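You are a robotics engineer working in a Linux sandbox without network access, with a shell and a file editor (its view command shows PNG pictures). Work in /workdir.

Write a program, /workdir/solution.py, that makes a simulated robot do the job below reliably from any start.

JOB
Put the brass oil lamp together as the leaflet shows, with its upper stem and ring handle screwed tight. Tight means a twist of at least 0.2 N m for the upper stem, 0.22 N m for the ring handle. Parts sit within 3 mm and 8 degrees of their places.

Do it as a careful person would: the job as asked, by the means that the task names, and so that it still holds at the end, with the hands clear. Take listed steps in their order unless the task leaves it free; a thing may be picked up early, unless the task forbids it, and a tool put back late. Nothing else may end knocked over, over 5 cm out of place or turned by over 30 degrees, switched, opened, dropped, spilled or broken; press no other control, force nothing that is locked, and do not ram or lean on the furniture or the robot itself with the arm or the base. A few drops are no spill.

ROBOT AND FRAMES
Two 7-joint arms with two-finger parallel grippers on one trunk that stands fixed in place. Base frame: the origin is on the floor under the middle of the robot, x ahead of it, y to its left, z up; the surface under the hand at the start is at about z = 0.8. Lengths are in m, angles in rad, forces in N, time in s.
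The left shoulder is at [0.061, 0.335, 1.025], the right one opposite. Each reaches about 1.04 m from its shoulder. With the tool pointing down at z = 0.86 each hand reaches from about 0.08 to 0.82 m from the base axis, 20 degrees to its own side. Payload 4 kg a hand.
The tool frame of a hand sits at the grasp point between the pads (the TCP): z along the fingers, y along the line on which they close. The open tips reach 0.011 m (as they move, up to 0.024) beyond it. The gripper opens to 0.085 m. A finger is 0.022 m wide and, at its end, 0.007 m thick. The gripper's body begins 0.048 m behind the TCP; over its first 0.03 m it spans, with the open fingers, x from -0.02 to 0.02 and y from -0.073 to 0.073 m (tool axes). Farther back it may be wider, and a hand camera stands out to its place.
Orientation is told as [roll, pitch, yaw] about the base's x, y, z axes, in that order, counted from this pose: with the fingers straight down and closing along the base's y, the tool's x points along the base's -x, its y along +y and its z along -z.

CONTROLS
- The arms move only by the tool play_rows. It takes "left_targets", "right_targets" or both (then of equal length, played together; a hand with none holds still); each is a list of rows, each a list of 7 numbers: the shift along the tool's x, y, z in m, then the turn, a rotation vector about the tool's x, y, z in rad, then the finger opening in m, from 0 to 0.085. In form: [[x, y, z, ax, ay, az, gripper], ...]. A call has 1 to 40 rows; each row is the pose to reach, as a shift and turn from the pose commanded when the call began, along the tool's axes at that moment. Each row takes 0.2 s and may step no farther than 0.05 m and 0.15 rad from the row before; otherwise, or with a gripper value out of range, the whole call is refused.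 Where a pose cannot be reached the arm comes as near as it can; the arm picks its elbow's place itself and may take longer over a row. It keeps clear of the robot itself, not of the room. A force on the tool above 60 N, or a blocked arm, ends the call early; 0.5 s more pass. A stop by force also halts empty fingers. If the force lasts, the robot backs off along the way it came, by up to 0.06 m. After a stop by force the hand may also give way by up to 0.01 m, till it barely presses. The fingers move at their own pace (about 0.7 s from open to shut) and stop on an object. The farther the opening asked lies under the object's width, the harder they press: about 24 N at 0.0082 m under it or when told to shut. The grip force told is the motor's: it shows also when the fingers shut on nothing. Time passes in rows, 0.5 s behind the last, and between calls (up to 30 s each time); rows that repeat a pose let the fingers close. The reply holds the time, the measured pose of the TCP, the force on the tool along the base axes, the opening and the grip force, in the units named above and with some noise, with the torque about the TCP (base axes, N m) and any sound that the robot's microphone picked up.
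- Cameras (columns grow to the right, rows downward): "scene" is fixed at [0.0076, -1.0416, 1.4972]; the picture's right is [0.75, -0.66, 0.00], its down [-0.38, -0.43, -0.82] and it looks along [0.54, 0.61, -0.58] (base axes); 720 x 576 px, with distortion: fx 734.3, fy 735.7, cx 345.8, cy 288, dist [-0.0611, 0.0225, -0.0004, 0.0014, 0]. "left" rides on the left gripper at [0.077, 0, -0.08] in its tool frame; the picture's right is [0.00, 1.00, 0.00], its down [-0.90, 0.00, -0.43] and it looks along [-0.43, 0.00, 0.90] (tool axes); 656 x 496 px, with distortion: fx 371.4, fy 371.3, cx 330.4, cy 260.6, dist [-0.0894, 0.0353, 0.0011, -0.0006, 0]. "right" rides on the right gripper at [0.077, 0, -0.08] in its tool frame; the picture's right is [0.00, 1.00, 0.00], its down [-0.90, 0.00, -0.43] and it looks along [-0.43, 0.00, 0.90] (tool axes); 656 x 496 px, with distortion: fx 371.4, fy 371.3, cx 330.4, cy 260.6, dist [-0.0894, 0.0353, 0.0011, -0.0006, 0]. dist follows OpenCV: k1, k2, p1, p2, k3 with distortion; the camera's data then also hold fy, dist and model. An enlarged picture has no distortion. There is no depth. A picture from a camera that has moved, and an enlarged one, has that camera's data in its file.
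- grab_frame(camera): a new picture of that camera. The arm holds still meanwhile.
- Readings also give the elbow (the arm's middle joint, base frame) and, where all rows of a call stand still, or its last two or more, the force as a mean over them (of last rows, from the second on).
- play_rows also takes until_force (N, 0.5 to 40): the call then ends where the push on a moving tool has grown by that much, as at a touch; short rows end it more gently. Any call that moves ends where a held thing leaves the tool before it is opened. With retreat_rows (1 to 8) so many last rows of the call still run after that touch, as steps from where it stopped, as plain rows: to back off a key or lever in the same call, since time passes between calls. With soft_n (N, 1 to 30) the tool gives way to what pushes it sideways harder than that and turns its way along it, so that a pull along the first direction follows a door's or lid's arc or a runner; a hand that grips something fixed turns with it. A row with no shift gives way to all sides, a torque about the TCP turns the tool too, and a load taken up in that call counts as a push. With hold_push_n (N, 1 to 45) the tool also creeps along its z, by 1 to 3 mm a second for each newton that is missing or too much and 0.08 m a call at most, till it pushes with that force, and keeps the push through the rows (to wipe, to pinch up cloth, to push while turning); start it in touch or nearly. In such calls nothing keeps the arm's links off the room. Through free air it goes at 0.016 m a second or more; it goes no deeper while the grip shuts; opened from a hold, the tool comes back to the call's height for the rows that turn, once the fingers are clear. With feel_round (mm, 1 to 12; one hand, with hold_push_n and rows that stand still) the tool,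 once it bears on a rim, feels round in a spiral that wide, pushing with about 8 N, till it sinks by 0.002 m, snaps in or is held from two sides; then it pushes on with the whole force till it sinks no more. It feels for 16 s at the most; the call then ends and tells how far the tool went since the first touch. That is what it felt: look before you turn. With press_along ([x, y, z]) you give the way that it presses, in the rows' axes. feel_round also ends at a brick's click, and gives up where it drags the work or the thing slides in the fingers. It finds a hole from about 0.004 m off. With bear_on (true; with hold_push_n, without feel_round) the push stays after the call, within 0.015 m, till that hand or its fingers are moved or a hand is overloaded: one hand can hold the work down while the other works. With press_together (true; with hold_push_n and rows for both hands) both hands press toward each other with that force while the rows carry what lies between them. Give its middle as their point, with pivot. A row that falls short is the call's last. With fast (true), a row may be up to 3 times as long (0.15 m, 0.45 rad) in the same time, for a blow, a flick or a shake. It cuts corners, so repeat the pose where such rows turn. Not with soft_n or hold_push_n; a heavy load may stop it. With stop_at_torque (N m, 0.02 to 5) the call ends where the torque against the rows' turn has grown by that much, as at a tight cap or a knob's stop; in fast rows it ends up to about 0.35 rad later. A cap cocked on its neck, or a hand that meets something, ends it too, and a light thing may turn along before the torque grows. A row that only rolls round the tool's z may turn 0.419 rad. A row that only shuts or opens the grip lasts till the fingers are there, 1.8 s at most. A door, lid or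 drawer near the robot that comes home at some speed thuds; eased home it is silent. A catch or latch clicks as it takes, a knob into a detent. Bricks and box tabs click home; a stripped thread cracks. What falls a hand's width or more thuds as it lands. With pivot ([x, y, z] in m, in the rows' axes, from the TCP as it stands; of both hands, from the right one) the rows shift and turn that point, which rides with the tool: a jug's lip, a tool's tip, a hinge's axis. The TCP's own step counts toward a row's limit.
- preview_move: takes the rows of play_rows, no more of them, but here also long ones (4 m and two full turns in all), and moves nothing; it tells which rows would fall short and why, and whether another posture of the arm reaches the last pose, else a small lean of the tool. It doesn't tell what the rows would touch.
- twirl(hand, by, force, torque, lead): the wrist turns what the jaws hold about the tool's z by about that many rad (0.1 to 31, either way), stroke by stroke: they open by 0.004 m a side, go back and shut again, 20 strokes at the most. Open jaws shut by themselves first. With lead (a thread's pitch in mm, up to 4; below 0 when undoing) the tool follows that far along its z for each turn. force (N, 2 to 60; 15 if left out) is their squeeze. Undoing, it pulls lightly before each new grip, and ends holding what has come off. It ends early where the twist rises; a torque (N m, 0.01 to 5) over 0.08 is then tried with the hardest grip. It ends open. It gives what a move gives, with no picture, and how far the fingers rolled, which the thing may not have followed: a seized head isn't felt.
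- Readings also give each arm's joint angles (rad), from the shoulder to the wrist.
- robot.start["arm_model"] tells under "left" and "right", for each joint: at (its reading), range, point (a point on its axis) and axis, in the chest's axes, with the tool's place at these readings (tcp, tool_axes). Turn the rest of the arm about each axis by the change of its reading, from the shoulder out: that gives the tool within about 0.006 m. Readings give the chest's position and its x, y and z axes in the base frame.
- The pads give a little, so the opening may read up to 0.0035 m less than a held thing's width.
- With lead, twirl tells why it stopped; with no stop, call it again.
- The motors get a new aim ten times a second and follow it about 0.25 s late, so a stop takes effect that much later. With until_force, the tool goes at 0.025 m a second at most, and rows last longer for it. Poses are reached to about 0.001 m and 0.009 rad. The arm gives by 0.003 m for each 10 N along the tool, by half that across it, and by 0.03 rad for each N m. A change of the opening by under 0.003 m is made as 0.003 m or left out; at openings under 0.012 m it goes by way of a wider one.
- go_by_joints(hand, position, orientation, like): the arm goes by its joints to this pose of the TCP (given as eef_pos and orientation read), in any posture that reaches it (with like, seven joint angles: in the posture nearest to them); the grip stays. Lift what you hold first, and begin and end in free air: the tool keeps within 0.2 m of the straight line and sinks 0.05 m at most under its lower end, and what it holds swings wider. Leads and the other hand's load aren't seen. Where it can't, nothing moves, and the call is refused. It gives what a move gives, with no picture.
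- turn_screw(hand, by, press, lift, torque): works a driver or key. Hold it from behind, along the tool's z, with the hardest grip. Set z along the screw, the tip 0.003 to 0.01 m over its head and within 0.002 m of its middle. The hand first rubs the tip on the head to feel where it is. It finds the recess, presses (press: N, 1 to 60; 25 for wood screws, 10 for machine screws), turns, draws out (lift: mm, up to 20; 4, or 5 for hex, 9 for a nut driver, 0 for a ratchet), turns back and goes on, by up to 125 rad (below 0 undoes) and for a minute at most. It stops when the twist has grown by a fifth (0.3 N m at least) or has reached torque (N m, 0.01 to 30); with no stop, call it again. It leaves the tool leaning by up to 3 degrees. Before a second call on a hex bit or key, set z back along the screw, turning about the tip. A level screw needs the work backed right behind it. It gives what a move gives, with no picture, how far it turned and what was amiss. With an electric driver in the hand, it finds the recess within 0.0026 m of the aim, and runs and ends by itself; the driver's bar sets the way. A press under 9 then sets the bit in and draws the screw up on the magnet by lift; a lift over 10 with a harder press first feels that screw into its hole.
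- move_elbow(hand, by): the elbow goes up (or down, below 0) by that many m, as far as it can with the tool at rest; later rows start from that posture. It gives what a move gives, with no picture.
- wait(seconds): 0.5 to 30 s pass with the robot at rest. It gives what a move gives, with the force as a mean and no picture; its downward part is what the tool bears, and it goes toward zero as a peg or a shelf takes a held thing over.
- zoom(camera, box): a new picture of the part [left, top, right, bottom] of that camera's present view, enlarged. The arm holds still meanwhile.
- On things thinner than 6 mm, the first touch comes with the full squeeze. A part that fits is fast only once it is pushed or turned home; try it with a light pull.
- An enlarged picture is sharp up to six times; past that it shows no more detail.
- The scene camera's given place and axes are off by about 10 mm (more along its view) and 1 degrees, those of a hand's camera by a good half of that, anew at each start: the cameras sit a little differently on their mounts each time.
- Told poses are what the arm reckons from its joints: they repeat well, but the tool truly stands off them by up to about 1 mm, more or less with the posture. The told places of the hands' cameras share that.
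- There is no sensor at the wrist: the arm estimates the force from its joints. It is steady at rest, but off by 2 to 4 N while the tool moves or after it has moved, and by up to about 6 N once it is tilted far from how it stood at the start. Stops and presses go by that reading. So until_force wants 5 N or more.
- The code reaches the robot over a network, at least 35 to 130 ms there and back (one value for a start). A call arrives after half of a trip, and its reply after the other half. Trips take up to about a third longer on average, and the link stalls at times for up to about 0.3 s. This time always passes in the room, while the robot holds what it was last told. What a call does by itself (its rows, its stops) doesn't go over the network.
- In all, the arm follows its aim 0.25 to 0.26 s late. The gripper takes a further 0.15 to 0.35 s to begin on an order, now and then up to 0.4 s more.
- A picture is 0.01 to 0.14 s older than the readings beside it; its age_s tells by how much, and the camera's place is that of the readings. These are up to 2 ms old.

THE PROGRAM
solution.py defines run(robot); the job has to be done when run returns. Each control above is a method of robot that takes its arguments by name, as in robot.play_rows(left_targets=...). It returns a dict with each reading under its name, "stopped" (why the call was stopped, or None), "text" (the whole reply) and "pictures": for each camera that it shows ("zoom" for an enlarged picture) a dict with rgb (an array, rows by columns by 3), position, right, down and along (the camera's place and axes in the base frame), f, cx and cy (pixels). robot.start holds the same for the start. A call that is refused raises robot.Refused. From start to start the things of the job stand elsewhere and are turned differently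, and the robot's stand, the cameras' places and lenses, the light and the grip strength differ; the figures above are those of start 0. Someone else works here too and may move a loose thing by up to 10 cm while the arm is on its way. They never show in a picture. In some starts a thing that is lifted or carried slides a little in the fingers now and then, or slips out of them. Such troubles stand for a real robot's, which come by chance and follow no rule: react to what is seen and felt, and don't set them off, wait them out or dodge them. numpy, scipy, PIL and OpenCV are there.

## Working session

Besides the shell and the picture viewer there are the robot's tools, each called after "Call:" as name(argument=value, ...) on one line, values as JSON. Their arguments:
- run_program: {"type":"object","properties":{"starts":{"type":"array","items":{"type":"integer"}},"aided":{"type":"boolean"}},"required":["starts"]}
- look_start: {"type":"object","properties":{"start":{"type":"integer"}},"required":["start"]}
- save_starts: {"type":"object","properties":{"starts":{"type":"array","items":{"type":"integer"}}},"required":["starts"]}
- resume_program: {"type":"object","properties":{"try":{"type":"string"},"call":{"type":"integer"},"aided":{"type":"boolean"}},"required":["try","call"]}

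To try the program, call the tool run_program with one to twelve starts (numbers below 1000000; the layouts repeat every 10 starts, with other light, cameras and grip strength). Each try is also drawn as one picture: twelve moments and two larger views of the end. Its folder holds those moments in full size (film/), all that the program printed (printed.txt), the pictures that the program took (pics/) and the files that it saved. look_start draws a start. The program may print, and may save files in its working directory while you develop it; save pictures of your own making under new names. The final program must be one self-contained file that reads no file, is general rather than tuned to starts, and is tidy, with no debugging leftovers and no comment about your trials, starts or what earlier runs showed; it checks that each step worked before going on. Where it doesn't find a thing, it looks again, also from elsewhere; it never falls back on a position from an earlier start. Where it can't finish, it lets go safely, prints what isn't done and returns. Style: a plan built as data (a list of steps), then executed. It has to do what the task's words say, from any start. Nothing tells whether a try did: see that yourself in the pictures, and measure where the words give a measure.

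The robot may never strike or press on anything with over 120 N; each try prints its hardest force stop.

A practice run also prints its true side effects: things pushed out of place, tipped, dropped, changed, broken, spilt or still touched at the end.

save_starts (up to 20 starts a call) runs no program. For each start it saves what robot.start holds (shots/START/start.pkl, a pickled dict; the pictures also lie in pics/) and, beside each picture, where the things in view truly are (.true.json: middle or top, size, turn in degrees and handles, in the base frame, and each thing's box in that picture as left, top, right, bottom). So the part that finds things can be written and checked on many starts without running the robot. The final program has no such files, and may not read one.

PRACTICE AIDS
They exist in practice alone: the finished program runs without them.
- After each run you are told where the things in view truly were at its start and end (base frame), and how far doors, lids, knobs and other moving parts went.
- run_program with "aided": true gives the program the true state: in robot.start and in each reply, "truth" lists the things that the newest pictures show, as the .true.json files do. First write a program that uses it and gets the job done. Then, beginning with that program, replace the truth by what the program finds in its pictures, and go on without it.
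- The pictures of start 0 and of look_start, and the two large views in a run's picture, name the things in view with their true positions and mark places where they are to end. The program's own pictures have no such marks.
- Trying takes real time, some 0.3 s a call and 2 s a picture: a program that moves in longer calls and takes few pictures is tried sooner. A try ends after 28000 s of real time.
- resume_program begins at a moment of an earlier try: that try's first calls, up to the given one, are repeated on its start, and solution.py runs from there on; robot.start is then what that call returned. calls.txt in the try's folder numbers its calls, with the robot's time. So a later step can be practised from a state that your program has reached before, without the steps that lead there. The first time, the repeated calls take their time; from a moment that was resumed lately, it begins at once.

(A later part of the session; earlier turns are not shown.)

```bash
cd /workdir && cat src/l_moves.py src/m_look.py src/o_place.py
```

```text
# ---------------------------------------------------------------- getting about and choosing where to look from

OUTLOOKS = tool_pose((0, 0, 0), *np.reshape(np.meshgrid(np.arange(16) * np.pi / 8,
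                                                       np.array([-50, -30, -10, 15, 35, 55, 75]) * DEG), (2, -1)))
CLEAR_OF_FINGERS = unit((0, -0.2, 1))


def travel(bench, arm, q):
    """Takes an arm round everything to a posture; one that it fails to get to is shunned from then on."""
    route = Space(bench, arm).route(arm.q, q)
    try:
        if route is None:
            raise Trouble("there is no free way for the arm")
        for node in route[1:]:
            go_evenly(arm, node)
    except Trouble as trouble:
        arm.shunned += [] if isinstance(trouble, Slip) else [q]
        raise


def make_way(bench, arm):
    if effort(arm.q, arm.rest) > 0.25:
        travel(bench, arm, arm.rest)


def posture_for(arm, tool):
    """An easy posture near the present one that reaches a pose, or None."""
    (q,), (costs,) = arm.chain.postures(tool[None])
    best = np.argmin(costs + 0.15 * effort(q, arm.q))
    path = arm.chain.follow(q[best], [tool]) if np.isfinite(costs[best]) else None
    return None if path is None else path[-1]


def vantages(bench, arm, centre, radius, distances, worth, without=(), haste=0.35):
    """Free postures in which an arm's camera sees the ball about centre, the best first.

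    worth gives a cost for each direction from there to the camera.
    """
    cameras = OUTLOOKS @ CAMERA
    towards, points = -cameras[:, :3, :3] @ CLEAR_OF_FINGERS, bench.cloud([*without, arm.load], 6 * MM) - centre
    along = points @ towards.T
    in_the_way = (along > radius) & (along < max(distances)) & ((points ** 2).sum(1)[:, None] - along ** 2 < (0.8 * radius) ** 2)
    cost = worth(towards) + 3 * np.minimum(in_the_way.sum(0) * (3 * MM / radius) ** 2, 1)
    tools = np.concatenate([shifted(OUTLOOKS, centre + distance * towards - cameras[:, :3, 3]) for distance in distances])
    q, strain = arm.chain.postures(tools)
    cost = np.concatenate([cost + 0.3 * n for n in range(len(distances))])
    cost += 12 * np.maximum((centre[1] - tools[:, 1, 3]) * SIDE[arm.hand], 0)
    total = strain + haste * effort(q, arm.q) + cost[:, None]
    space = Space(bench, arm)
    for k in np.argsort(total.min(1))[:min(40, np.isfinite(total.min(1)).sum())]:
        path = arm.chain.follow(q[k, total[k].argmin()], tools[k:k + 1])
        if path is not None and space.room(path)[0] > Space.MARGIN:
            yield path[0]


def look_from(bench, arm, postures):
    """Goes to the first of these postures to which there is a free way; tells whether there was one."""
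    space = Space(bench, arm)
    for q in itertools.islice(postures, 5):
        route = space.route(arm.q, q)
        if route:
            for node in route[1:]:
                go_evenly(arm, node)
            return True
    return False


def choose_rest(bench, arm, spot):
    """Has an arm wait from now on at its own side, where its camera watches the lamp at this spot."""
    wanted = unit((-0.3, SIDE[arm.hand], 0.55))
    places = vantages(bench, arm, spot + 0.18 * UP, 0.03, (0.38, 0.42), lambda towards: 4 * angle_between(towards, wanted),
                      [bench.part(FOOT)], haste=0.0)
    arm.rest = next(places, arm.rest)


# ---------------------------------------------------------------- the survey, and close looks at single parts

SURVEY = ((0.52, 0.42, 0, 35), (0.69, 0.40, -25, 30), (0.70, 0.22, 0, 30), (0.61, 0.03, -25, 27),
          (0.50, 0.02, 45, 35), (0.55, 0.20, 80, 15), (0.45, 0.20, 0, 55), (0.56, 0.30, -70, 20))
SURVEY_HEIGHT, PARKED = 0.33, (0.40, 0.45, 0.36)


def survey_poses(bench, arm):
    side = SIDE[arm.hand]
    return [tool_pose((x, y * side, bench.table + SURVEY_HEIGHT), yaw * side * DEG, tilt * DEG) for x, y, yaw, tilt in SURVEY]


def survey(bench, arms):
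    """Pictures the table in pairs from many sides, sets the cameras by that and maps what stands there."""
    for arm in arms.values():
        parked = tool_pose(np.multiply(PARKED, (1, SIDE[arm.hand], 1)) + bench.table * UP, 0, 25 * DEG)
        arm.line(shifted(arm.T, (parked - arm.T)[:3, 3] * (0, 0, 1)), 0.04)
        arm.rest = posture_for(arm, parked)
    firsts, seconds = [], []
    for arm in arms.values():
        make_way(bench, arm.other)
        for tool in survey_poses(bench, arm):
            q = posture_for(arm, tool)
            if q is not None:
                go_evenly(arm, q)
                firsts.append(arm.frame())
                arm.line(arm.T @ pose(p=0.04 * SIDE[arm.hand] * EY), 0.04)
                seconds.append(arm.frame())
                keep(firsts[-1], "survey"), keep(seconds[-1], "survey")  # dev
    bench.table = calibrate(arms, firsts, bench.table)
    for arm in arms.values():
        balance(arm, firsts, bench.table)
    clouds = [stereo_points(a, arms[b.hand].correct(b)) for a, b in zip(firsts, seconds)]
    bench.mats, bench.edge = find_mats(firsts, bench.table), find_edge(clouds, bench.table)
    relief = find_relief(firsts, clouds, bench.table)
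    bench.clutter = clutter_points(bench, relief)
    take_stock(bench, arms, firsts, 4)
    bench.clutter = clutter_points(bench, relief)


def search(bench, arms, lost):
    """Pictures the table anew, strikes off what no longer lies where it did, and looks for all that is missing."""
    wide = []
    for arm in sorted(arms.values(), key=lambda arm: -effort(arm.q, arm.rest)):
        get_ready(bench, arm)
        for tool in survey_poses(bench, arm):
            postures = (posture_for(arm, shifted(tool, rise * UP)) for rise in (0.0, 0.05))
            if look_from(bench, arm, (q for q in postures if q is not None and Space(bench, arm).room(q[None])[0] > Space.MARGIN)):
                wide.append(arm.frame())
                keep(wide[-1], "wide")  # dev
    for thing in bench.loose:
        thing.lost = thing not in [arm.load for arm in arms.values()] and brassiness(thing, wide) < 0.45
        note("brassiness", thing.kind.name, brassiness(thing, wide))  # dev
    bench.drop_lost()
    take_stock(bench, arms, wide, 4, [site_of(thing) for thing in lost if thing.host])


def site_of(thing):
    return Site(thing.middle, max(0.05, thing.kind.shape.radius + 0.012), [thing.kind])


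def find_again(bench, arms, thing):
    """Looks afresh at a thing that may have rolled or toppled."""
    bench.things.remove(thing)
    take_stock(bench, arms, [], 2, [site_of(thing)])


def brassiness(thing, views):
    """How much like brass these views show the place of a thing."""
    points = apply(thing.T, thing.kind.shape.cloud(3 * MM))
    samples = [view.brass[tuple(uv[view.inside(uv)].astype(int).T[::-1])] for view in views for uv in [view.project(points)[0]]]
    brass, shown = np.concatenate(samples).sum(0) + 255.0
    return brass / shown


def get_ready(bench, arm):
    """Clears the way and the sight for an arm that is to look about."""
    make_way(bench, arm.other)
    if not arm.load:
        arm.fingers(WIDE_OPEN)


def take_stock(bench, arms, wide, rounds, hints=()):
    """Has close looks where wide pictures hint at missing parts, and notes those that are there."""
    seen = []
    for _ in range(rounds):
        sites = [next((old for old in seen if np.linalg.norm(old.centre - site.centre) < 8 * MM and site.kinds[0] in old.kinds), site)
                 for site in find_sites(bench, wide, bench.missing)]
        sites = [site for site in (*hints, *sites) if site not in seen or (site.verdict[2] > 0.3 and len(site.views) < 6)]
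        sites = sites[:len(bench.missing) + 1]
        note("sites", len(sites), [k.name for k in bench.missing])  # dev
        examine(bench, arms, sites)
        seen = accept(bench, sites + [site for site in seen if site not in sites])
        if not bench.missing or not sites:
            break


def shows(bench, arm, point, radius):
    """Whether a hand's camera has the ball about a point in its picture, clear of the fingers and of tall things."""
    camera = arm.T @ CAMERA
    x = apply(inv(camera), point)
    fingers = apply(inv(CAMERA), finger_shape(round(arm.gap / MM)).cloud(4 * MM))
    tall = bench.clutter[np.linalg.norm(bench.clutter - point, axis=1) > 2 * radius + 0.03]
    in_the_way = cKDTree(np.linspace(point, camera[:3, 3], 40)).query(tall, distance_upper_bound=0.02)[0] < 0.6 * radius
    return ((np.abs(x[:2]) + radius < x[2] * np.array([0.85, 0.62])).all() and in_the_way.sum() < 6
            and angle_between(fingers, x).min() * x[2] > radius)


def examine(bench, arms, sites):
    """Takes close pictures of each site from sides that are new to it."""
    def novelty(site, towards):
        return np.min([angle_between(towards, view.eye - site.centre) for view in site.views] + [towards[..., 0] + 9], 0)

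    middle = np.mean([T[1, 3] for _, T in bench.mats] or [0.0])
    wanted = {site: max(3, len(site.views) + 2) for site in sites}
    for arm in sorted(arms.values(), key=lambda arm: -effort(arm.q, arm.rest)):
        own = [site for site in sites if (site.centre[1] > middle) == (arm.hand == "left")]
        while own := [site for site in own if len(site.views) < wanted[site]]:
            seed = min(own, key=lambda site: (len(site.views), np.linalg.norm(site.centre - np.mean([s.centre for s in own], 0))))
            had = len(seed.views)
            get_ready(bench, arm)
            look_from(bench, arm, vantages(
                bench, arm, seed.centre, 0.04, (0.33, 0.38, 0.28) if len(own) > 2 else (0.26, 0.32, 0.38),
                lambda towards: 2 * np.abs(towards[:, 2] - 0.72) + 4 * ramp(novelty(seed, towards), 65 * DEG, 15 * DEG)))
            for site in own:
                towards = unit((arm.T @ CAMERA)[:3, 3] - site.centre)
                if shows(bench, arm, site.centre, min(0.5 * site.radius, 0.04)) and novelty(site, towards) > 22 * DEG:
                    site.views.append(arm.zoom(site.centre, site.radius))
                    keep(site.views[-1], "site", centre=site.centre, radius=site.radius, kinds=[k.name for k in site.kinds])  # dev
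            own = [site for site in own if site is not seed or len(site.views) > had]


def zoom_on(arm, points, border=8 * MM):
    """An enlarged picture that holds these points."""
    centre = (points.min(0) + points.max(0)) / 2
    return arm.zoom(centre, 1.1 * np.linalg.norm(points - centre, axis=1).max() + border)


def grounded(bench, kind, R, middle):
    """The pose in which a part so turned rests on the table or mat with its middle over a point."""
    T = pose(R, middle - R @ kind.shape.middle)
    low = apply(T, kind.shape.vertices)
    return shifted(T, UP * (bench.ground(low, 0.0) - low[:, 2]).max())


# ---------------------------------------------------------------- room on the table

RING_TOP, FOOT_ROOM = 0.285, 0.075
YAWS = spin(np.arange(24) * np.pi / 12)


def lamp_spot(bench, arms):
    """A place for the foot on the bare table, near enough for a hand to come straight down on the lamp's top."""
    y, back = (g.ravel() for g in np.meshgrid(np.arange(-0.16, 0.161, 0.005), np.arange(0.075, 0.26, 0.005)))
    spots = np.c_[np.polyval(bench.edge, y) + back, y, np.full(len(y), bench.table)]
    cost = np.min([arm.chain.postures(tool_pose(spots + RING_TOP * UP, 0, 0))[1].min(1) for arm in arms.values()], 0)
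    cost += 0.6 * ramp(back, 0.11, 0.075) + 2 * np.abs(y - bench.part(FOOT).T[1, 3])
    cost[bench.ground(spots, FOOT.shape.high[0] + 5 * MM) > bench.table] = np.inf
    if len(bench.clutter):
        cost += 5 * ramp(cKDTree(bench.clutter[:, :2]).query(spots[:, :2])[0], 0.2, 0.08) ** 2
    for thing in bench.things:
        if thing.kind is not FOOT:
            away = reach_of(thing, spots)
            cost += 0.6 * (away < FOOT_ROOM) + 0.15 * ramp(away, FOOT_ROOM + 0.03, FOOT_ROOM)
    if np.isinf(cost.min()):
        raise Trouble("the table has no free place for the foot within reach")
    return spots[cost.argmin()]


def reach_of(thing, spots):
    """How near a thing comes to each of these spots, seen from above."""
    return cKDTree(apply(thing.T, thing.kind.shape.cloud(3 * MM))[:, :2]).query(spots[..., :2])[0]


def free_spots(bench, thing, count=4):
    """Level places with room round them where a thing can be put for a while, each with its cost."""
    radius, grid = thing.kind.shape.radius, field_points(0.015).reshape(-1, 2)
    spots = np.c_[grid, bench.ground(np.c_[grid, grid[:, 0]], radius + 3 * MM)]
    points = np.concatenate([bench.clutter] + [apply(T, shape.cloud(6 * MM)) for shape, T in bench.bodies([thing])[len(bench.mats):]])
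    room = np.minimum(cKDTree(points[:, :2]).query(grid)[0], np.linalg.norm(grid - bench.spot[:2], axis=1) - FOOT_ROOM - 0.01) - radius
    inside = spots[:, 0] - np.polyval(bench.edge, spots[:, 1]) - radius
    cost = 2 * ramp(room, 0.07, 0.005) ** 2 + ramp(inside, 0.08, 0.02) + 3 * np.abs(spots[:, 0] - 0.58) + np.linalg.norm(spots - thing.middle, axis=1)
    level = spots[:, 2] == bench.ground(spots, -min(radius + 3 * MM, 0.04))
    cost[(room < 0.005) | (inside < 0.02) | (np.abs(spots[:, 1]) > 0.42) | (spots[:, 0] > 0.8) | ~level] = np.inf
    for _ in range(count):
        if np.isfinite(cost.min()):
            spot = spots[cost.argmin()]
            yield spot, cost.min()
            cost[np.linalg.norm(spots - spot, axis=1) < 0.08] = np.inf


def table_goals(bench, thing):
    """Free places on the table for a thing, with the poses in which it can rest there; the more upright the better."""
    kind = thing.kind
    for spot, cost in free_spots(bench, thing):
        lying = [grounded(bench, kind, R @ turn[:3, :3], spot) for R in resting(kind)[kind is WICK:]
                 for turn in look_alikes(kind, 1)[:None if kind.turns and abs(R[2, 2]) < 0.99 else 1]]
        poses = np.concatenate([pose(p=spot) @ YAWS @ pose(p=-spot) @ T for T in lying])
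        poses = poses[bench.above_ground(poses, kind.shape.vertices) > -1 * MM]
        yield Goal(poses, 0.03, lambda tools, costs=cost + 3 * angle_between(poses[:, :3, 2], UP): costs)
```

```bash
cd /workdir && cat lg.sh raw.sh xb.sh build.sh; cat tmp/xlib.py; for s in 55 57; do echo == $s; grep -E "wring|screw" runs/036_start$s/log.txt | cut -c1-130; done
```

```text
#!/bin/bash
# lg.sh RUN [pattern to drop]: the notes of a run
grep -E '^#|TEXT|^R' /workdir/runs/$1/log.txt | grep -v "rated\|check wick\|brassiness${2:+\|$2}" | sed 's/ cpu[0-9]*//; s/  */ /g' | cut -c1-${W:-190}
#!/bin/bash
# raw.sh RUN [first last]: the calls of a run, short
awk -v a=${2:-0} -v b=${3:-99999} '{n=($1=="#")?$2:(($1+0>0)?$1:n)} n>=a && n<=b' /workdir/runs/$1/log.txt | grep -v "zoom\|rated" | sed 's/play_rows //; s/  */ /g; s/stopped in row \([0-9]*\).*/STOP\1/; s/ cpu[0-9]*//; s/{.stop_at_torque.: /{/; s/-0\. /0. /g; s/\[ *0. 0. 0. 0. 0. 0. /[g/' | cut -c1-${W:-150}
#!/bin/bash
cd /workdir; cat src/[a-w]_*.py src/x_dev.py tmp/xlib.py $1 > solution.py; python3 -m py_compile solution.py
#!/bin/bash
# usage: build.sh            the final program
#        build.sh dev        the same with logging
#        build.sh exp.py     with logging and another run()
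#        build.sh RUN CALL   with logging, going on from the saved state of that call
cd /workdir
if [ -z "$1" ]; then cat src/[a-w]_*.py | grep -v '# dev$' > solution.py
elif [ "$1" = dev ]; then cat src/[a-w]_*.py src/x_dev.py > solution.py
elif [ -n "$2" ]; then f=$(ls /workdir/runs/$1/state_$(printf %04d $2)_*.pkl | tail -1); cat src/[a-w]_*.py src/x_dev.py > solution.py
  printf 'def run(robot):\n    robot = Recorder(robot)\n    bench, arms = restore("%s", robot)\n    %s\n    carry_out(bench, arms)\n' $f "${3:-pass}" >> solution.py
else cat src/[a-w]_*.py src/x_dev.py "$@" > solution.py; fi
python3 -m py_compile solution.py && wc -l solution.py
class Thud(Exception): pass
def look(robot, tag="", camera="left", box=(196, 125, 465, 328)):
    r = robot.zoom(camera=camera, box=list(box))
    T = r["truth"]
    short = lambda t: "%s %.0f%s" % (t["name"].split()[-1][:4], t["yaw"], "/%d" % t["tilt"] if t["tilt"] else "")
    note("TRUE", tag, *[short(t) for t in T if t["name"].split()[-1] in ("foot", "baluster", "pan", "bead", "font", "lid", "stem", "holder") or (t["name"].split()[-1] in ("bar", "handle", "collar") and t["centre"][2] > 0.95)],
         "z", [round(t["centre"][2] * 1000) for t in T if t["name"] in ("wick holder", "upper stem")], "real %.0f" % (time.time() - look.t))
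    look.t = time.time()
look.t = time.time()
def play(robot, R, grip, hand="right", **k):
    r = robot.play_rows(**{hand + "_targets": np.c_[R, np.full(len(R), grip)].tolist()}, **k)
    if "thud" in r["text"]:
        look(robot, "thud"); raise Thud
    return r
def rows(robot, by, step, grip, lead=0.0, **k):
    a = np.linspace(0, by, 1 + int(np.ceil(abs(by) / step)))[1:] if by else np.zeros(1)
    return play(robot, np.outer(a, (0, 0, lead / (2 * np.pi), 0, 0, 1)), grip, **k)
def move(robot, d, grip, n=4, **k):
    return play(robot, np.outer(np.arange(1, n + 1) / n, np.r_[np.array(d) * MM, 0, 0, 0]), grip, **k)
def yaws(robot):
    T = robot.zoom(camera="left", box=[196, 125, 465, 328])["truth"]
    return [(round(t["yaw"]), round(t["centre"][2] * 1000)) for t in T if t["name"].split()[-1] in ("font", "lid", "holder", "bead")]
def kicked(robot, first, tag):
    now = yaws(robot)
    if len(now) != len(first) or np.abs(np.array(now) - first).max() > 2:
        note("KICK", tag, first, now); return True
== 55
# 454 cpu115 screw left 0.14 [ 0.26  0.61 -0.47  1.07  0.26  1.51 -0.14]
# 467 cpu115 wring 3.14 False twist 0.04 [537.71  74.06 999.5 ] 0.68 26.70 20.1
# 472 cpu115 wring 3.14 False twist 0.00 [538.11  74.61 998.85] 0.64 26.70 19.8
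# 477 cpu115 wring 3.14 False twist 0.01 [537.96  74.41 999.5 ] 0.68 26.40 19.6
# 482 cpu115 wring 3.14 True twist -0.01 [537.96  74.41 999.5 ] 3.31 23.20 0.4
# 485 cpu115 wring 0.07 False twist 0.04 [537.96  74.41 999.5 ] 3.25 23.20 20.7
# 488 cpu115 wring 3.14 False twist 0.03 [ 536.91   74.21 1002.15] 0.66 23.50 0.2
# 493 cpu115 wring 3.14 False twist 0.00 [ 536.81   73.76 1002.  ] 0.68 23.20 1.7
# 498 cpu115 wring 3.14 False twist -0.02 [ 536.91   73.76 1001.9 ] 0.68 23.50 0.3
# 503 cpu115 wring 3.14 False twist 0.02 [ 536.81   73.21 1001.8 ] 0.67 23.50 1.1
# 508 cpu115 wring 3.14 False twist -0.01 [ 536.51   73.21 1001.5 ] 0.68 23.50 2.3
# 511 cpu115 wring 0.07 False twist 0.00 [ 536.51   73.21 1001.5 ] 0.61 23.50 20.7
# 516 cpu115 wring 3.14 False twist 0.01 [ 536.96   73.26 1001.25] 0.65 23.50 0.6
# 519 cpu115 wring 0.07 False twist 0.09 [ 536.96   73.26 1001.25] 0.59 23.20 20.9
# 522 cpu115 wring 0.07 False twist 0.02 [ 536.96   73.26 1001.25] 0.53 23.20 20.5
# 525 cpu115 wring 0.07 False twist -0.01 [ 536.96   73.26 1001.25] 0.47 23.20 20.8
# 528 cpu115 wring 0.07 False twist 0.02 [ 536.96   73.26 1001.25] 0.41 23.20 20.8
# 533 cpu115 wring 0.07 False twist 0.00 [ 536.96   73.26 1001.25] 3.20 23.20 20.6
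# 536 cpu115 wring 0.07 False twist 0.04 [ 536.96   73.26 1001.25] 3.14 22.90 20.4
# 539 cpu115 wring 0.07 False twist 0.04 [ 536.96   73.26 1001.25] 3.08 22.90 20.9
# 542 cpu115 wring 0.07 False twist 0.07 [ 536.96   73.26 1001.25] 3.01 22.90 21.0
# 545 cpu115 wring 0.07 False twist -0.03 [ 536.96   73.26 1001.25] 2.94 22.90 20.7
# 548 cpu115 wring 0.07 False twist 0.05 [ 536.96   73.26 1001.25] 2.89 22.90 21.2
# 551 cpu115 wring 3.14 False twist -0.02 [ 537.51   73.36 1001.  ] 0.61 23.50 0.1
# 554 cpu115 wring 0.07 False twist 0.01 [ 537.51   73.36 1001.  ] 0.53 23.50 20.4
# 559 cpu116 wring 3.14 False twist 0.00 [ 537.46   73.41 1000.95] 0.64 23.20 0.5
# 562 cpu116 wring 0.07 False twist 0.02 [ 537.46   73.41 1000.95] 0.58 23.20 20.6
# 567 cpu116 wring 3.14 False twist 0.00 [ 536.91   73.01 1000.65] 0.65 23.20 0.1
# 570 cpu116 wring 0.07 False twist 0.04 [ 536.91   73.01 1000.65] 0.59 22.90 20.4
# 575 cpu116 wring 3.14 False twist 0.02 [ 537.06   72.96 1000.85] 0.66 23.50 0.6
# 578 cpu116 wring 0.07 False twist 0.02 [ 537.06   72.96 1000.85] 0.60 23.20 20.9
# 583 cpu116 wring 3.14 False twist 0.01 [ 537.81   73.41 1001.  ] 0.66 23.50 0.0
# 586 cpu116 wring 0.07 False twist 0.00 [ 537.81   73.41 1001.  ] 0.60 23.20 20.8
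# 591 cpu116 wring 3.14 False twist -0.01 [ 537.81   73.76 1000.6 ] 0.67 23.50 0.4
# 594 cpu116 wring 0.07 False twist -0.01 [ 537.81   73.76 1000.6 ] 0.60 23.20 20.7
# 599 cpu116 wring 3.14 False twist 0.01 [ 538.26   73.96 1000.75] 0.66 23.50 0.2
# 602 cpu116 wring 0.07 False twist 0.03 [ 538.26   73.96 1000.75] 0.59 23.50 20.7
# 607 cpu116 wring 3.14 False twist -0.01 [ 538.31   73.91 1000.75] 0.66 23.20 1.5
# 610 cpu116 wring 0.07 False twist 0.02 [ 538.31   73.91 1000.75] 0.60 23.20 21.1
# 615 cpu116 wring 3.14 False twist 0.01 [ 537.86   73.86 1000.35] 0.67 23.50 0.1
# 618 cpu116 wring 0.07 False twist 0.01 [ 537.86   73.86 1000.35] 0.61 23.50 20.4
# 623 cpu116 wring 3.14 False twist -0.03 [ 537.91   73.71 1000.2 ] 0.68 23.20 1.0
# 626 cpu116 wring 0.07 False twist 0.03 [ 537.91   73.71 1000.2 ] 0.61 23.20 20.7
# 627 cpu116 SETBACK screw the upper stem the upper stem does not get tight
# 627 cpu116 screw left 0.18 [ 0.26  0.61 -0.47  1.08  0.26  1.5   0.38]
# 641 cpu117 wring 3.14 False twist 0.05 [537.71  73.71 995.  ] 2.31 25.20 3.6
# 646 cpu117 wring 3.14 True twist -0.06 [537.71  73.71 995.  ] 3.63 26.70 20.8
# 649 cpu117 wring 0.07 False twist 0.19 [537.71  73.71 995.  ] 3.57 26.70 21.2
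# 652 cpu117 wring 0.07 False twist 0.15 [537.71  73.71 995.  ] 3.50 26.70 20.9
# 655 cpu117 wring 0.07 False twist 0.13 [537.71  73.71 995.  ] 3.44 26.70 21.1
# 658 cpu117 wring 0.07 False twist 0.12 [537.71  73.71 995.  ] 3.38 26.70 20.6
# 661 cpu117 wring 0.07 False twist 0.08 [537.71  73.71 995.  ] 3.33 26.70 21.1
# 664 cpu117 wring 0.07 False twist 0.06 [537.71  73.71 995.  ] 3.26 26.40 20.8
# 667 cpu117 wring 0.07 False twist 0.05 [537.71  73.71 995.  ] 3.20 26.10 20.7
# 670 cpu117 wring 0.07 False twist 0.05 [537.71  73.71 995.  ] 3.13 26.10 20.6
# 673 cpu117 wring 0.07 False twist 0.18 [537.71  73.71 995.  ] 3.07 25.50 21.0
# 676 cpu117 wring 0.07 False twist 0.10 [537.71  73.71 995.  ] 3.01 25.50 20.4
# 679 cpu117 wring 3.14 True twist -0.09 [537.71  73.71 995.  ] 2.78 26.70 20.8
# 682 cpu117 wring 0.07 False twist 0.15 [537.71  73.71 995.  ] 2.71 26.70 21.1
# 685 cpu117 wring 0.07 False twist 0.16 [537.71  73.71 995.  ] 2.66 27.30 21.4
# 688 cpu117 wring 0.07 False twist 0.08 [537.71  73.71 995.  ] 2.60 26.70 21.1
# 691 cpu117 wring 0.07 False twist 0.05 [537.71  73.71 995.  ] 2.53 26.70 20.8
# 694 cpu117 wring 0.07 False twist 0.06 [537.71  73.71 995.  ] 2.47 26.40 20.7
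# 697 cpu117 wring 0.07 False twist 0.02 [537.71  73.71 995.  ] 2.41 26.10 21.0
# 700 cpu117 wring 0.07 False twist 0.00 [537.71  73.71 995.  ] 2.35 25.50 20.7
# 703 cpu117 wring 0.07 False twist 0.19 [537.71  73.71 995.  ] 2.29 25.50 21.4
# 706 cpu117 wring 0.07 False twist 0.17 [537.71  73.71 995.  ] 2.21 26.10 20.8
# 709 cpu118 wring 0.07 False twist 0.11 [537.71  73.71 995.  ] 2.15 26.10 20.8
# 714 cpu118 wring 3.14 True twist 0.01 [537.71  73.71 995.  ] 4.30 25.50 17.8
# 717 cpu118 wring 0.07 False twist 0.20 [537.71  73.71 995.  ] 4.24 25.50 21.0
# 720 cpu118 wring 0.07 False twist 0.27 [537.71  73.71 995.  ] 4.18 26.10 20.5
# 723 cpu118 wring 0.07 False twist 0.20 [537.71  73.71 995.  ] 4.12 26.10 21.1
# 726 cpu118 wring 0.07 False twist 0.23 [537.71  73.71 995.  ] 4.06 26.40 20.7
# 729 cpu118 wring 0.07 False twist 0.18 [537.71  73.71 995.  ] 4.00 26.70 20.7
# 732 cpu118 wring 0.07 False twist 0.17 [537.71  73.71 995.  ] 3.92 26.70 21.2
# 735 cpu118 wring 0.07 False twist 0.15 [537.71  73.71 995.  ] 3.87 26.70 20.6
# 738 cpu118 wring 0.07 False twist 0.12 [537.71  73.71 995.  ] 3.80 26.70 20.9
# 741 cpu118 wring 0.07 False twist 0.12 [537.71  73.71 995.  ] 3.74 26.70 20.7
# 744 cpu118 wring 0.07 False twist 0.05 [537.71  73.71 995.  ] 3.68 26.40 20.7
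# 747 cpu118 wring 0.50 False twist 0.17 [537.71  73.71 995.  ] 3.23 26.70 20.6
# 750 cpu118 wring 0.50 False twist 0.05 [537.71  73.71 995.  ] 2.78 26.10 20.7
# 753 cpu118 wring 0.50 False twist 0.13 [537.71  73.71 995.  ] 2.34 26.70 20.8
# 756 cpu118 wring 0.50 True twist 0.01 [537.71  73.71 995.  ] 1.96 26.10 20.7
# 833 cpu128 screw left 0.46 [ 0.32  0.63 -0.44  0.77  0.26  1.79 -1.68]
# 847 cpu129 wring 3.14 False twist 0.09 [ 537.76   73.76 1081.75] 1.84 6.70 7.4
# 852 cpu129 wring 3.14 False twist 0.02 [ 537.76   73.71 1081.45] 1.43 6.70 5.8
# 857 cpu129 wring 3.14 True twist -0.01 [ 537.76   73.71 1081.45] 3.81 6.70 5.5
# 860 cpu129 wring 0.07 False twist 0.01 [ 537.76   73.71 1081.45] 3.75 6.70 20.7
# 863 cpu129 wring 3.14 False twist 0.04 [ 537.71   73.71 1081.75] 0.84 6.70 6.1
# 868 cpu129 wring 3.14 False twist 0.00 [ 537.76   73.86 1081.25] 0.75 6.70 4.4
# 873 cpu129 wring 3.14 False twist 0.01 [ 537.86   73.76 1081.05] 0.74 6.70 4.7
# 878 cpu129 wring 3.14 False twist -0.01 [ 538.01   73.91 1080.9 ] 0.72 6.70 5.1
# 883 cpu129 wring 3.14 False twist 0.01 [ 537.76   73.81 1080.35] 0.70 6.70 8.0
# 888 cpu129 wring 3.14 True twist 0.21 [ 537.76   73.81 1080.35] 1.05 9.30 10.1
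# 891 cpu129 wring 0.07 False twist 0.35 [ 537.76   73.81 1080.35] 0.98 7.50 20.7
== 57
# 435 cpu115 screw right 0.34 [ 0.37  0.78 -0.39  0.73  0.27  1.66 -0.1 ]
# 449 cpu116 wring 3.14 True twist -0.04 [ 587.11  -40.5  1000.08] 1.56 27.20 20.0
# 452 cpu116 wring 0.07 False twist 0.00 [ 587.11  -40.5  1000.08] 1.50 26.70 41.7
# 457 cpu116 wring 3.14 False twist 0.00 [ 587.16  -40.95 1000.18] 1.38 26.70 20.3
# 462 cpu116 wring 3.14 False twist 0.01 [ 587.06  -40.95 1000.18] 1.37 26.70 20.0
# 467 cpu116 wring 3.14 False twist 0.05 [ 587.06  -40.9  1000.18] 1.35 26.70 20.7
# 472 cpu116 wring 3.14 True twist 0.00 [ 587.06  -40.9  1000.18] 4.11 26.70 19.9
# 475 cpu116 wring 0.07 False twist -0.02 [ 587.06  -40.9  1000.18] 4.04 22.70 42.0
# 478 cpu116 wring 3.14 False twist -0.01 [ 587.31  -41.45 1002.78] 1.12 23.20 1.2
# 483 cpu116 wring 3.14 False twist 0.00 [ 586.91  -40.4  1002.48] 1.10 23.50 0.3
# 488 cpu116 wring 3.14 False twist -0.06 [ 586.71  -40.   1002.18] 1.09 23.50 0.7
# 493 cpu116 wring 3.14 False twist -0.01 [ 586.71  -40.   1002.18] 1.08 23.50 3.2
# 496 cpu116 wring 0.07 False twist 0.04 [ 586.71  -40.   1002.18] 1.01 23.50 41.8
# 501 cpu116 wring 3.14 False twist 0.00 [ 586.51  -39.7  1001.88] 0.99 23.20 0.3
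# 504 cpu116 wring 0.07 False twist 0.07 [ 586.51  -39.7  1001.88] 0.93 22.70 41.4
# 509 cpu116 wring 3.14 False twist -0.01 [ 586.61  -38.7  1001.88] 0.91 23.50 1.6
# 512 cpu116 wring 0.07 False twist 0.00 [ 586.61  -38.7  1001.88] 0.84 23.50 41.8
# 517 cpu116 wring 3.14 True twist 0.00 [ 586.61  -38.7  1001.88] 3.59 23.20 0.4
# 520 cpu116 wring 0.07 False twist 0.01 [ 586.61  -38.7  1001.88] 3.52 23.20 41.9
# 523 cpu116 wring 3.14 False twist -0.01 [ 587.26  -38.5  1001.48] 0.60 23.20 0.2
# 526 cpu116 wring 0.07 False twist 0.01 [ 587.26  -38.5  1001.48] 0.54 22.70 42.0
# 531 cpu116 wring 3.14 False twist -0.01 [ 587.16  -38.6  1000.83] 0.59 23.50 1.6
# 534 cpu116 wring 0.07 False twist 0.02 [ 587.16  -38.6  1000.83] 0.52 23.50 41.6
# 539 cpu116 wring 3.14 False twist 0.01 [ 587.31  -38.45 1000.58] 0.59 23.20 0.0
# 542 cpu116 wring 0.07 False twist 0.07 [ 587.31  -38.45 1000.58] 0.53 23.20 41.8
# 547 cpu116 wring 3.14 False twist -0.03 [ 587.21  -37.7  1000.58] 0.58 23.20 0.7
# 550 cpu116 wring 0.07 False twist 0.14 [ 587.21  -37.7  1000.58] 0.52 23.20 42.2
# 553 cpu117 wring 0.07 False twist 0.04 [ 587.21  -37.7  1000.58] 0.45 23.20 42.1
# 558 cpu117 wring 0.07 False twist 0.03 [ 587.21  -37.7  1000.58] 3.33 23.20 42.1
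# 561 cpu117 wring 0.07 False twist 0.18 [ 587.21  -37.7  1000.58] 3.27 23.20 42.0
# 564 cpu117 wring 0.07 False twist 0.11 [ 587.21  -37.7  1000.58] 3.20 23.20 41.6
# 567 cpu117 wring 0.07 False twist 0.15 [ 587.21  -37.7  1000.58] 3.14 23.20 41.5
# 570 cpu117 wring 0.07 False twist 0.12 [ 587.21  -37.7  1000.58] 3.07 23.20 41.9
# 573 cpu117 wring 0.07 False twist 0.21 [ 587.21  -37.7  1000.58] 3.00 23.20 41.7
# 576 cpu117 wring 0.07 False twist 0.20 [ 587.21  -37.7  1000.58] 2.94 23.20 41.1
# 579 cpu117 wring 0.07 False twist 0.19 [ 587.21  -37.7  1000.58] 2.87 23.20 41.6
# 582 cpu117 wring 3.14 False twist 0.04 [ 587.41  -37.85 1000.73] 0.55 23.50 1.5
# 585 cpu117 wring 0.07 False twist 0.27 [ 587.41  -37.85 1000.73] 0.48 23.50 42.2
# 588 cpu117 wring 0.07 False twist 0.26 [ 587.41  -37.85 1000.73] 0.42 23.50 42.8
# 593 cpu117 wring 0.07 False twist 0.22 [ 587.41  -37.85 1000.73] 3.30 23.50 41.4
# 596 cpu117 wring 0.07 False twist 0.22 [ 587.41  -37.85 1000.73] 3.23 23.20 41.8
# 599 cpu117 wring 0.07 False twist 0.31 [ 587.41  -37.85 1000.73] 3.17 23.20 41.8
# 602 cpu117 wring 0.50 True twist -0.07 [ 587.41  -37.85 1000.73] 3.10 22.70 41.7
# 605 cpu117 wring 0.50 True twist -0.11 [ 587.41  -37.85 1000.73] 3.10 22.70 41.9
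# 608 cpu117 wring 0.50 True twist -0.07 [ 587.41  -37.85 1000.73] 3.10 22.70 41.8
# 611 cpu117 wring 0.50 True twist -0.10 [ 587.41  -37.85 1000.73] 3.09 22.70 41.6
# 786 cpu155 screw right 1.48 [ 0.41  0.68 -0.38  0.8   0.24  1.69 -0.95]
# 801 cpu155 wring 3.14 True twist -0.04 [ 585.01  -41.2  1081.58] 4.36 6.50 40.0
# 804 cpu155 wring 0.07 False twist 0.01 [ 585.01  -41.2  1081.58] 4.30 6.50 42.0
# 807 cpu155 wring 3.14 False twist -0.02 [ 585.66  -40.7  1081.43] 1.30 6.50 38.9
# 812 cpu155 wring 3.14 False twist 0.09 [ 585.66  -40.8  1080.53] 1.30 6.50 39.7
# 817 cpu155 wring 3.14 False twist 0.02 [ 585.76  -40.75 1080.28] 1.27 6.50 39.7
# 822 cpu155 wring 3.14 True twist 0.06 [ 585.76  -40.75 1080.28] 4.03 6.50 39.4
# 825 cpu155 wring 0.07 False twist 0.02 [ 585.76  -40.75 1080.28] 3.96 6.50 41.6
# 828 cpu155 wring 3.14 False twist 0.02 [ 585.71  -40.55 1080.18] 0.96 6.50 39.4
# 833 cpu155 wring 3.14 False twist -0.10 [ 585.71  -40.55 1079.33] 0.95 6.50 39.4
# 838 cpu155 wring 3.14 False twist -0.02 [ 585.76  -40.65 1079.18] 0.93 6.50 38.8
# 843 cpu155 wring 3.14 False twist -0.02 [ 585.81  -40.65 1078.28] 0.92 6.50 38.6
# 846 cpu155 wring 0.07 False twist 0.04 [ 585.81  -40.65 1078.28] 0.86 6.50 41.5
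# 851 cpu155 wring 3.14 True twist -0.02 [ 585.81  -40.65 1078.28] 2.05 6.70 39.4
# 854 cpu155 wring 0.07 False twist 0.17 [ 585.81  -40.65 1078.28] 1.98 6.70 41.7
# 857 cpu155 wring 0.07 False twist 0.24 [ 585.81  -40.65 1078.28] 1.91 6.70 41.9
# 860 cpu155 wring 0.07 False twist 0.22 [ 585.81  -40.65 1078.28] 1.85 6.70 41.5
# 863 cpu155 wring 0.07 False twist 0.27 [ 585.81  -40.65 1078.28] 1.78 6.70 41.6
# 866 cpu155 wring 0.07 False twist 0.22 [ 585.81  -40.65 1078.28] 1.72 6.70 42.1
# 869 cpu155 wring 0.07 False twist 0.26 [ 585.81  -40.65 1078.28] 1.65 6.70 41.6
# 872 cpu155 wring 0.07 False twist 0.27 [ 585.81  -40.65 1078.28] 1.58 6.70 41.4
# 875 cpu155 wring 0.07 False twist 0.46 [ 585.81  -40.65 1078.28] 1.51 6.70 41.3
```

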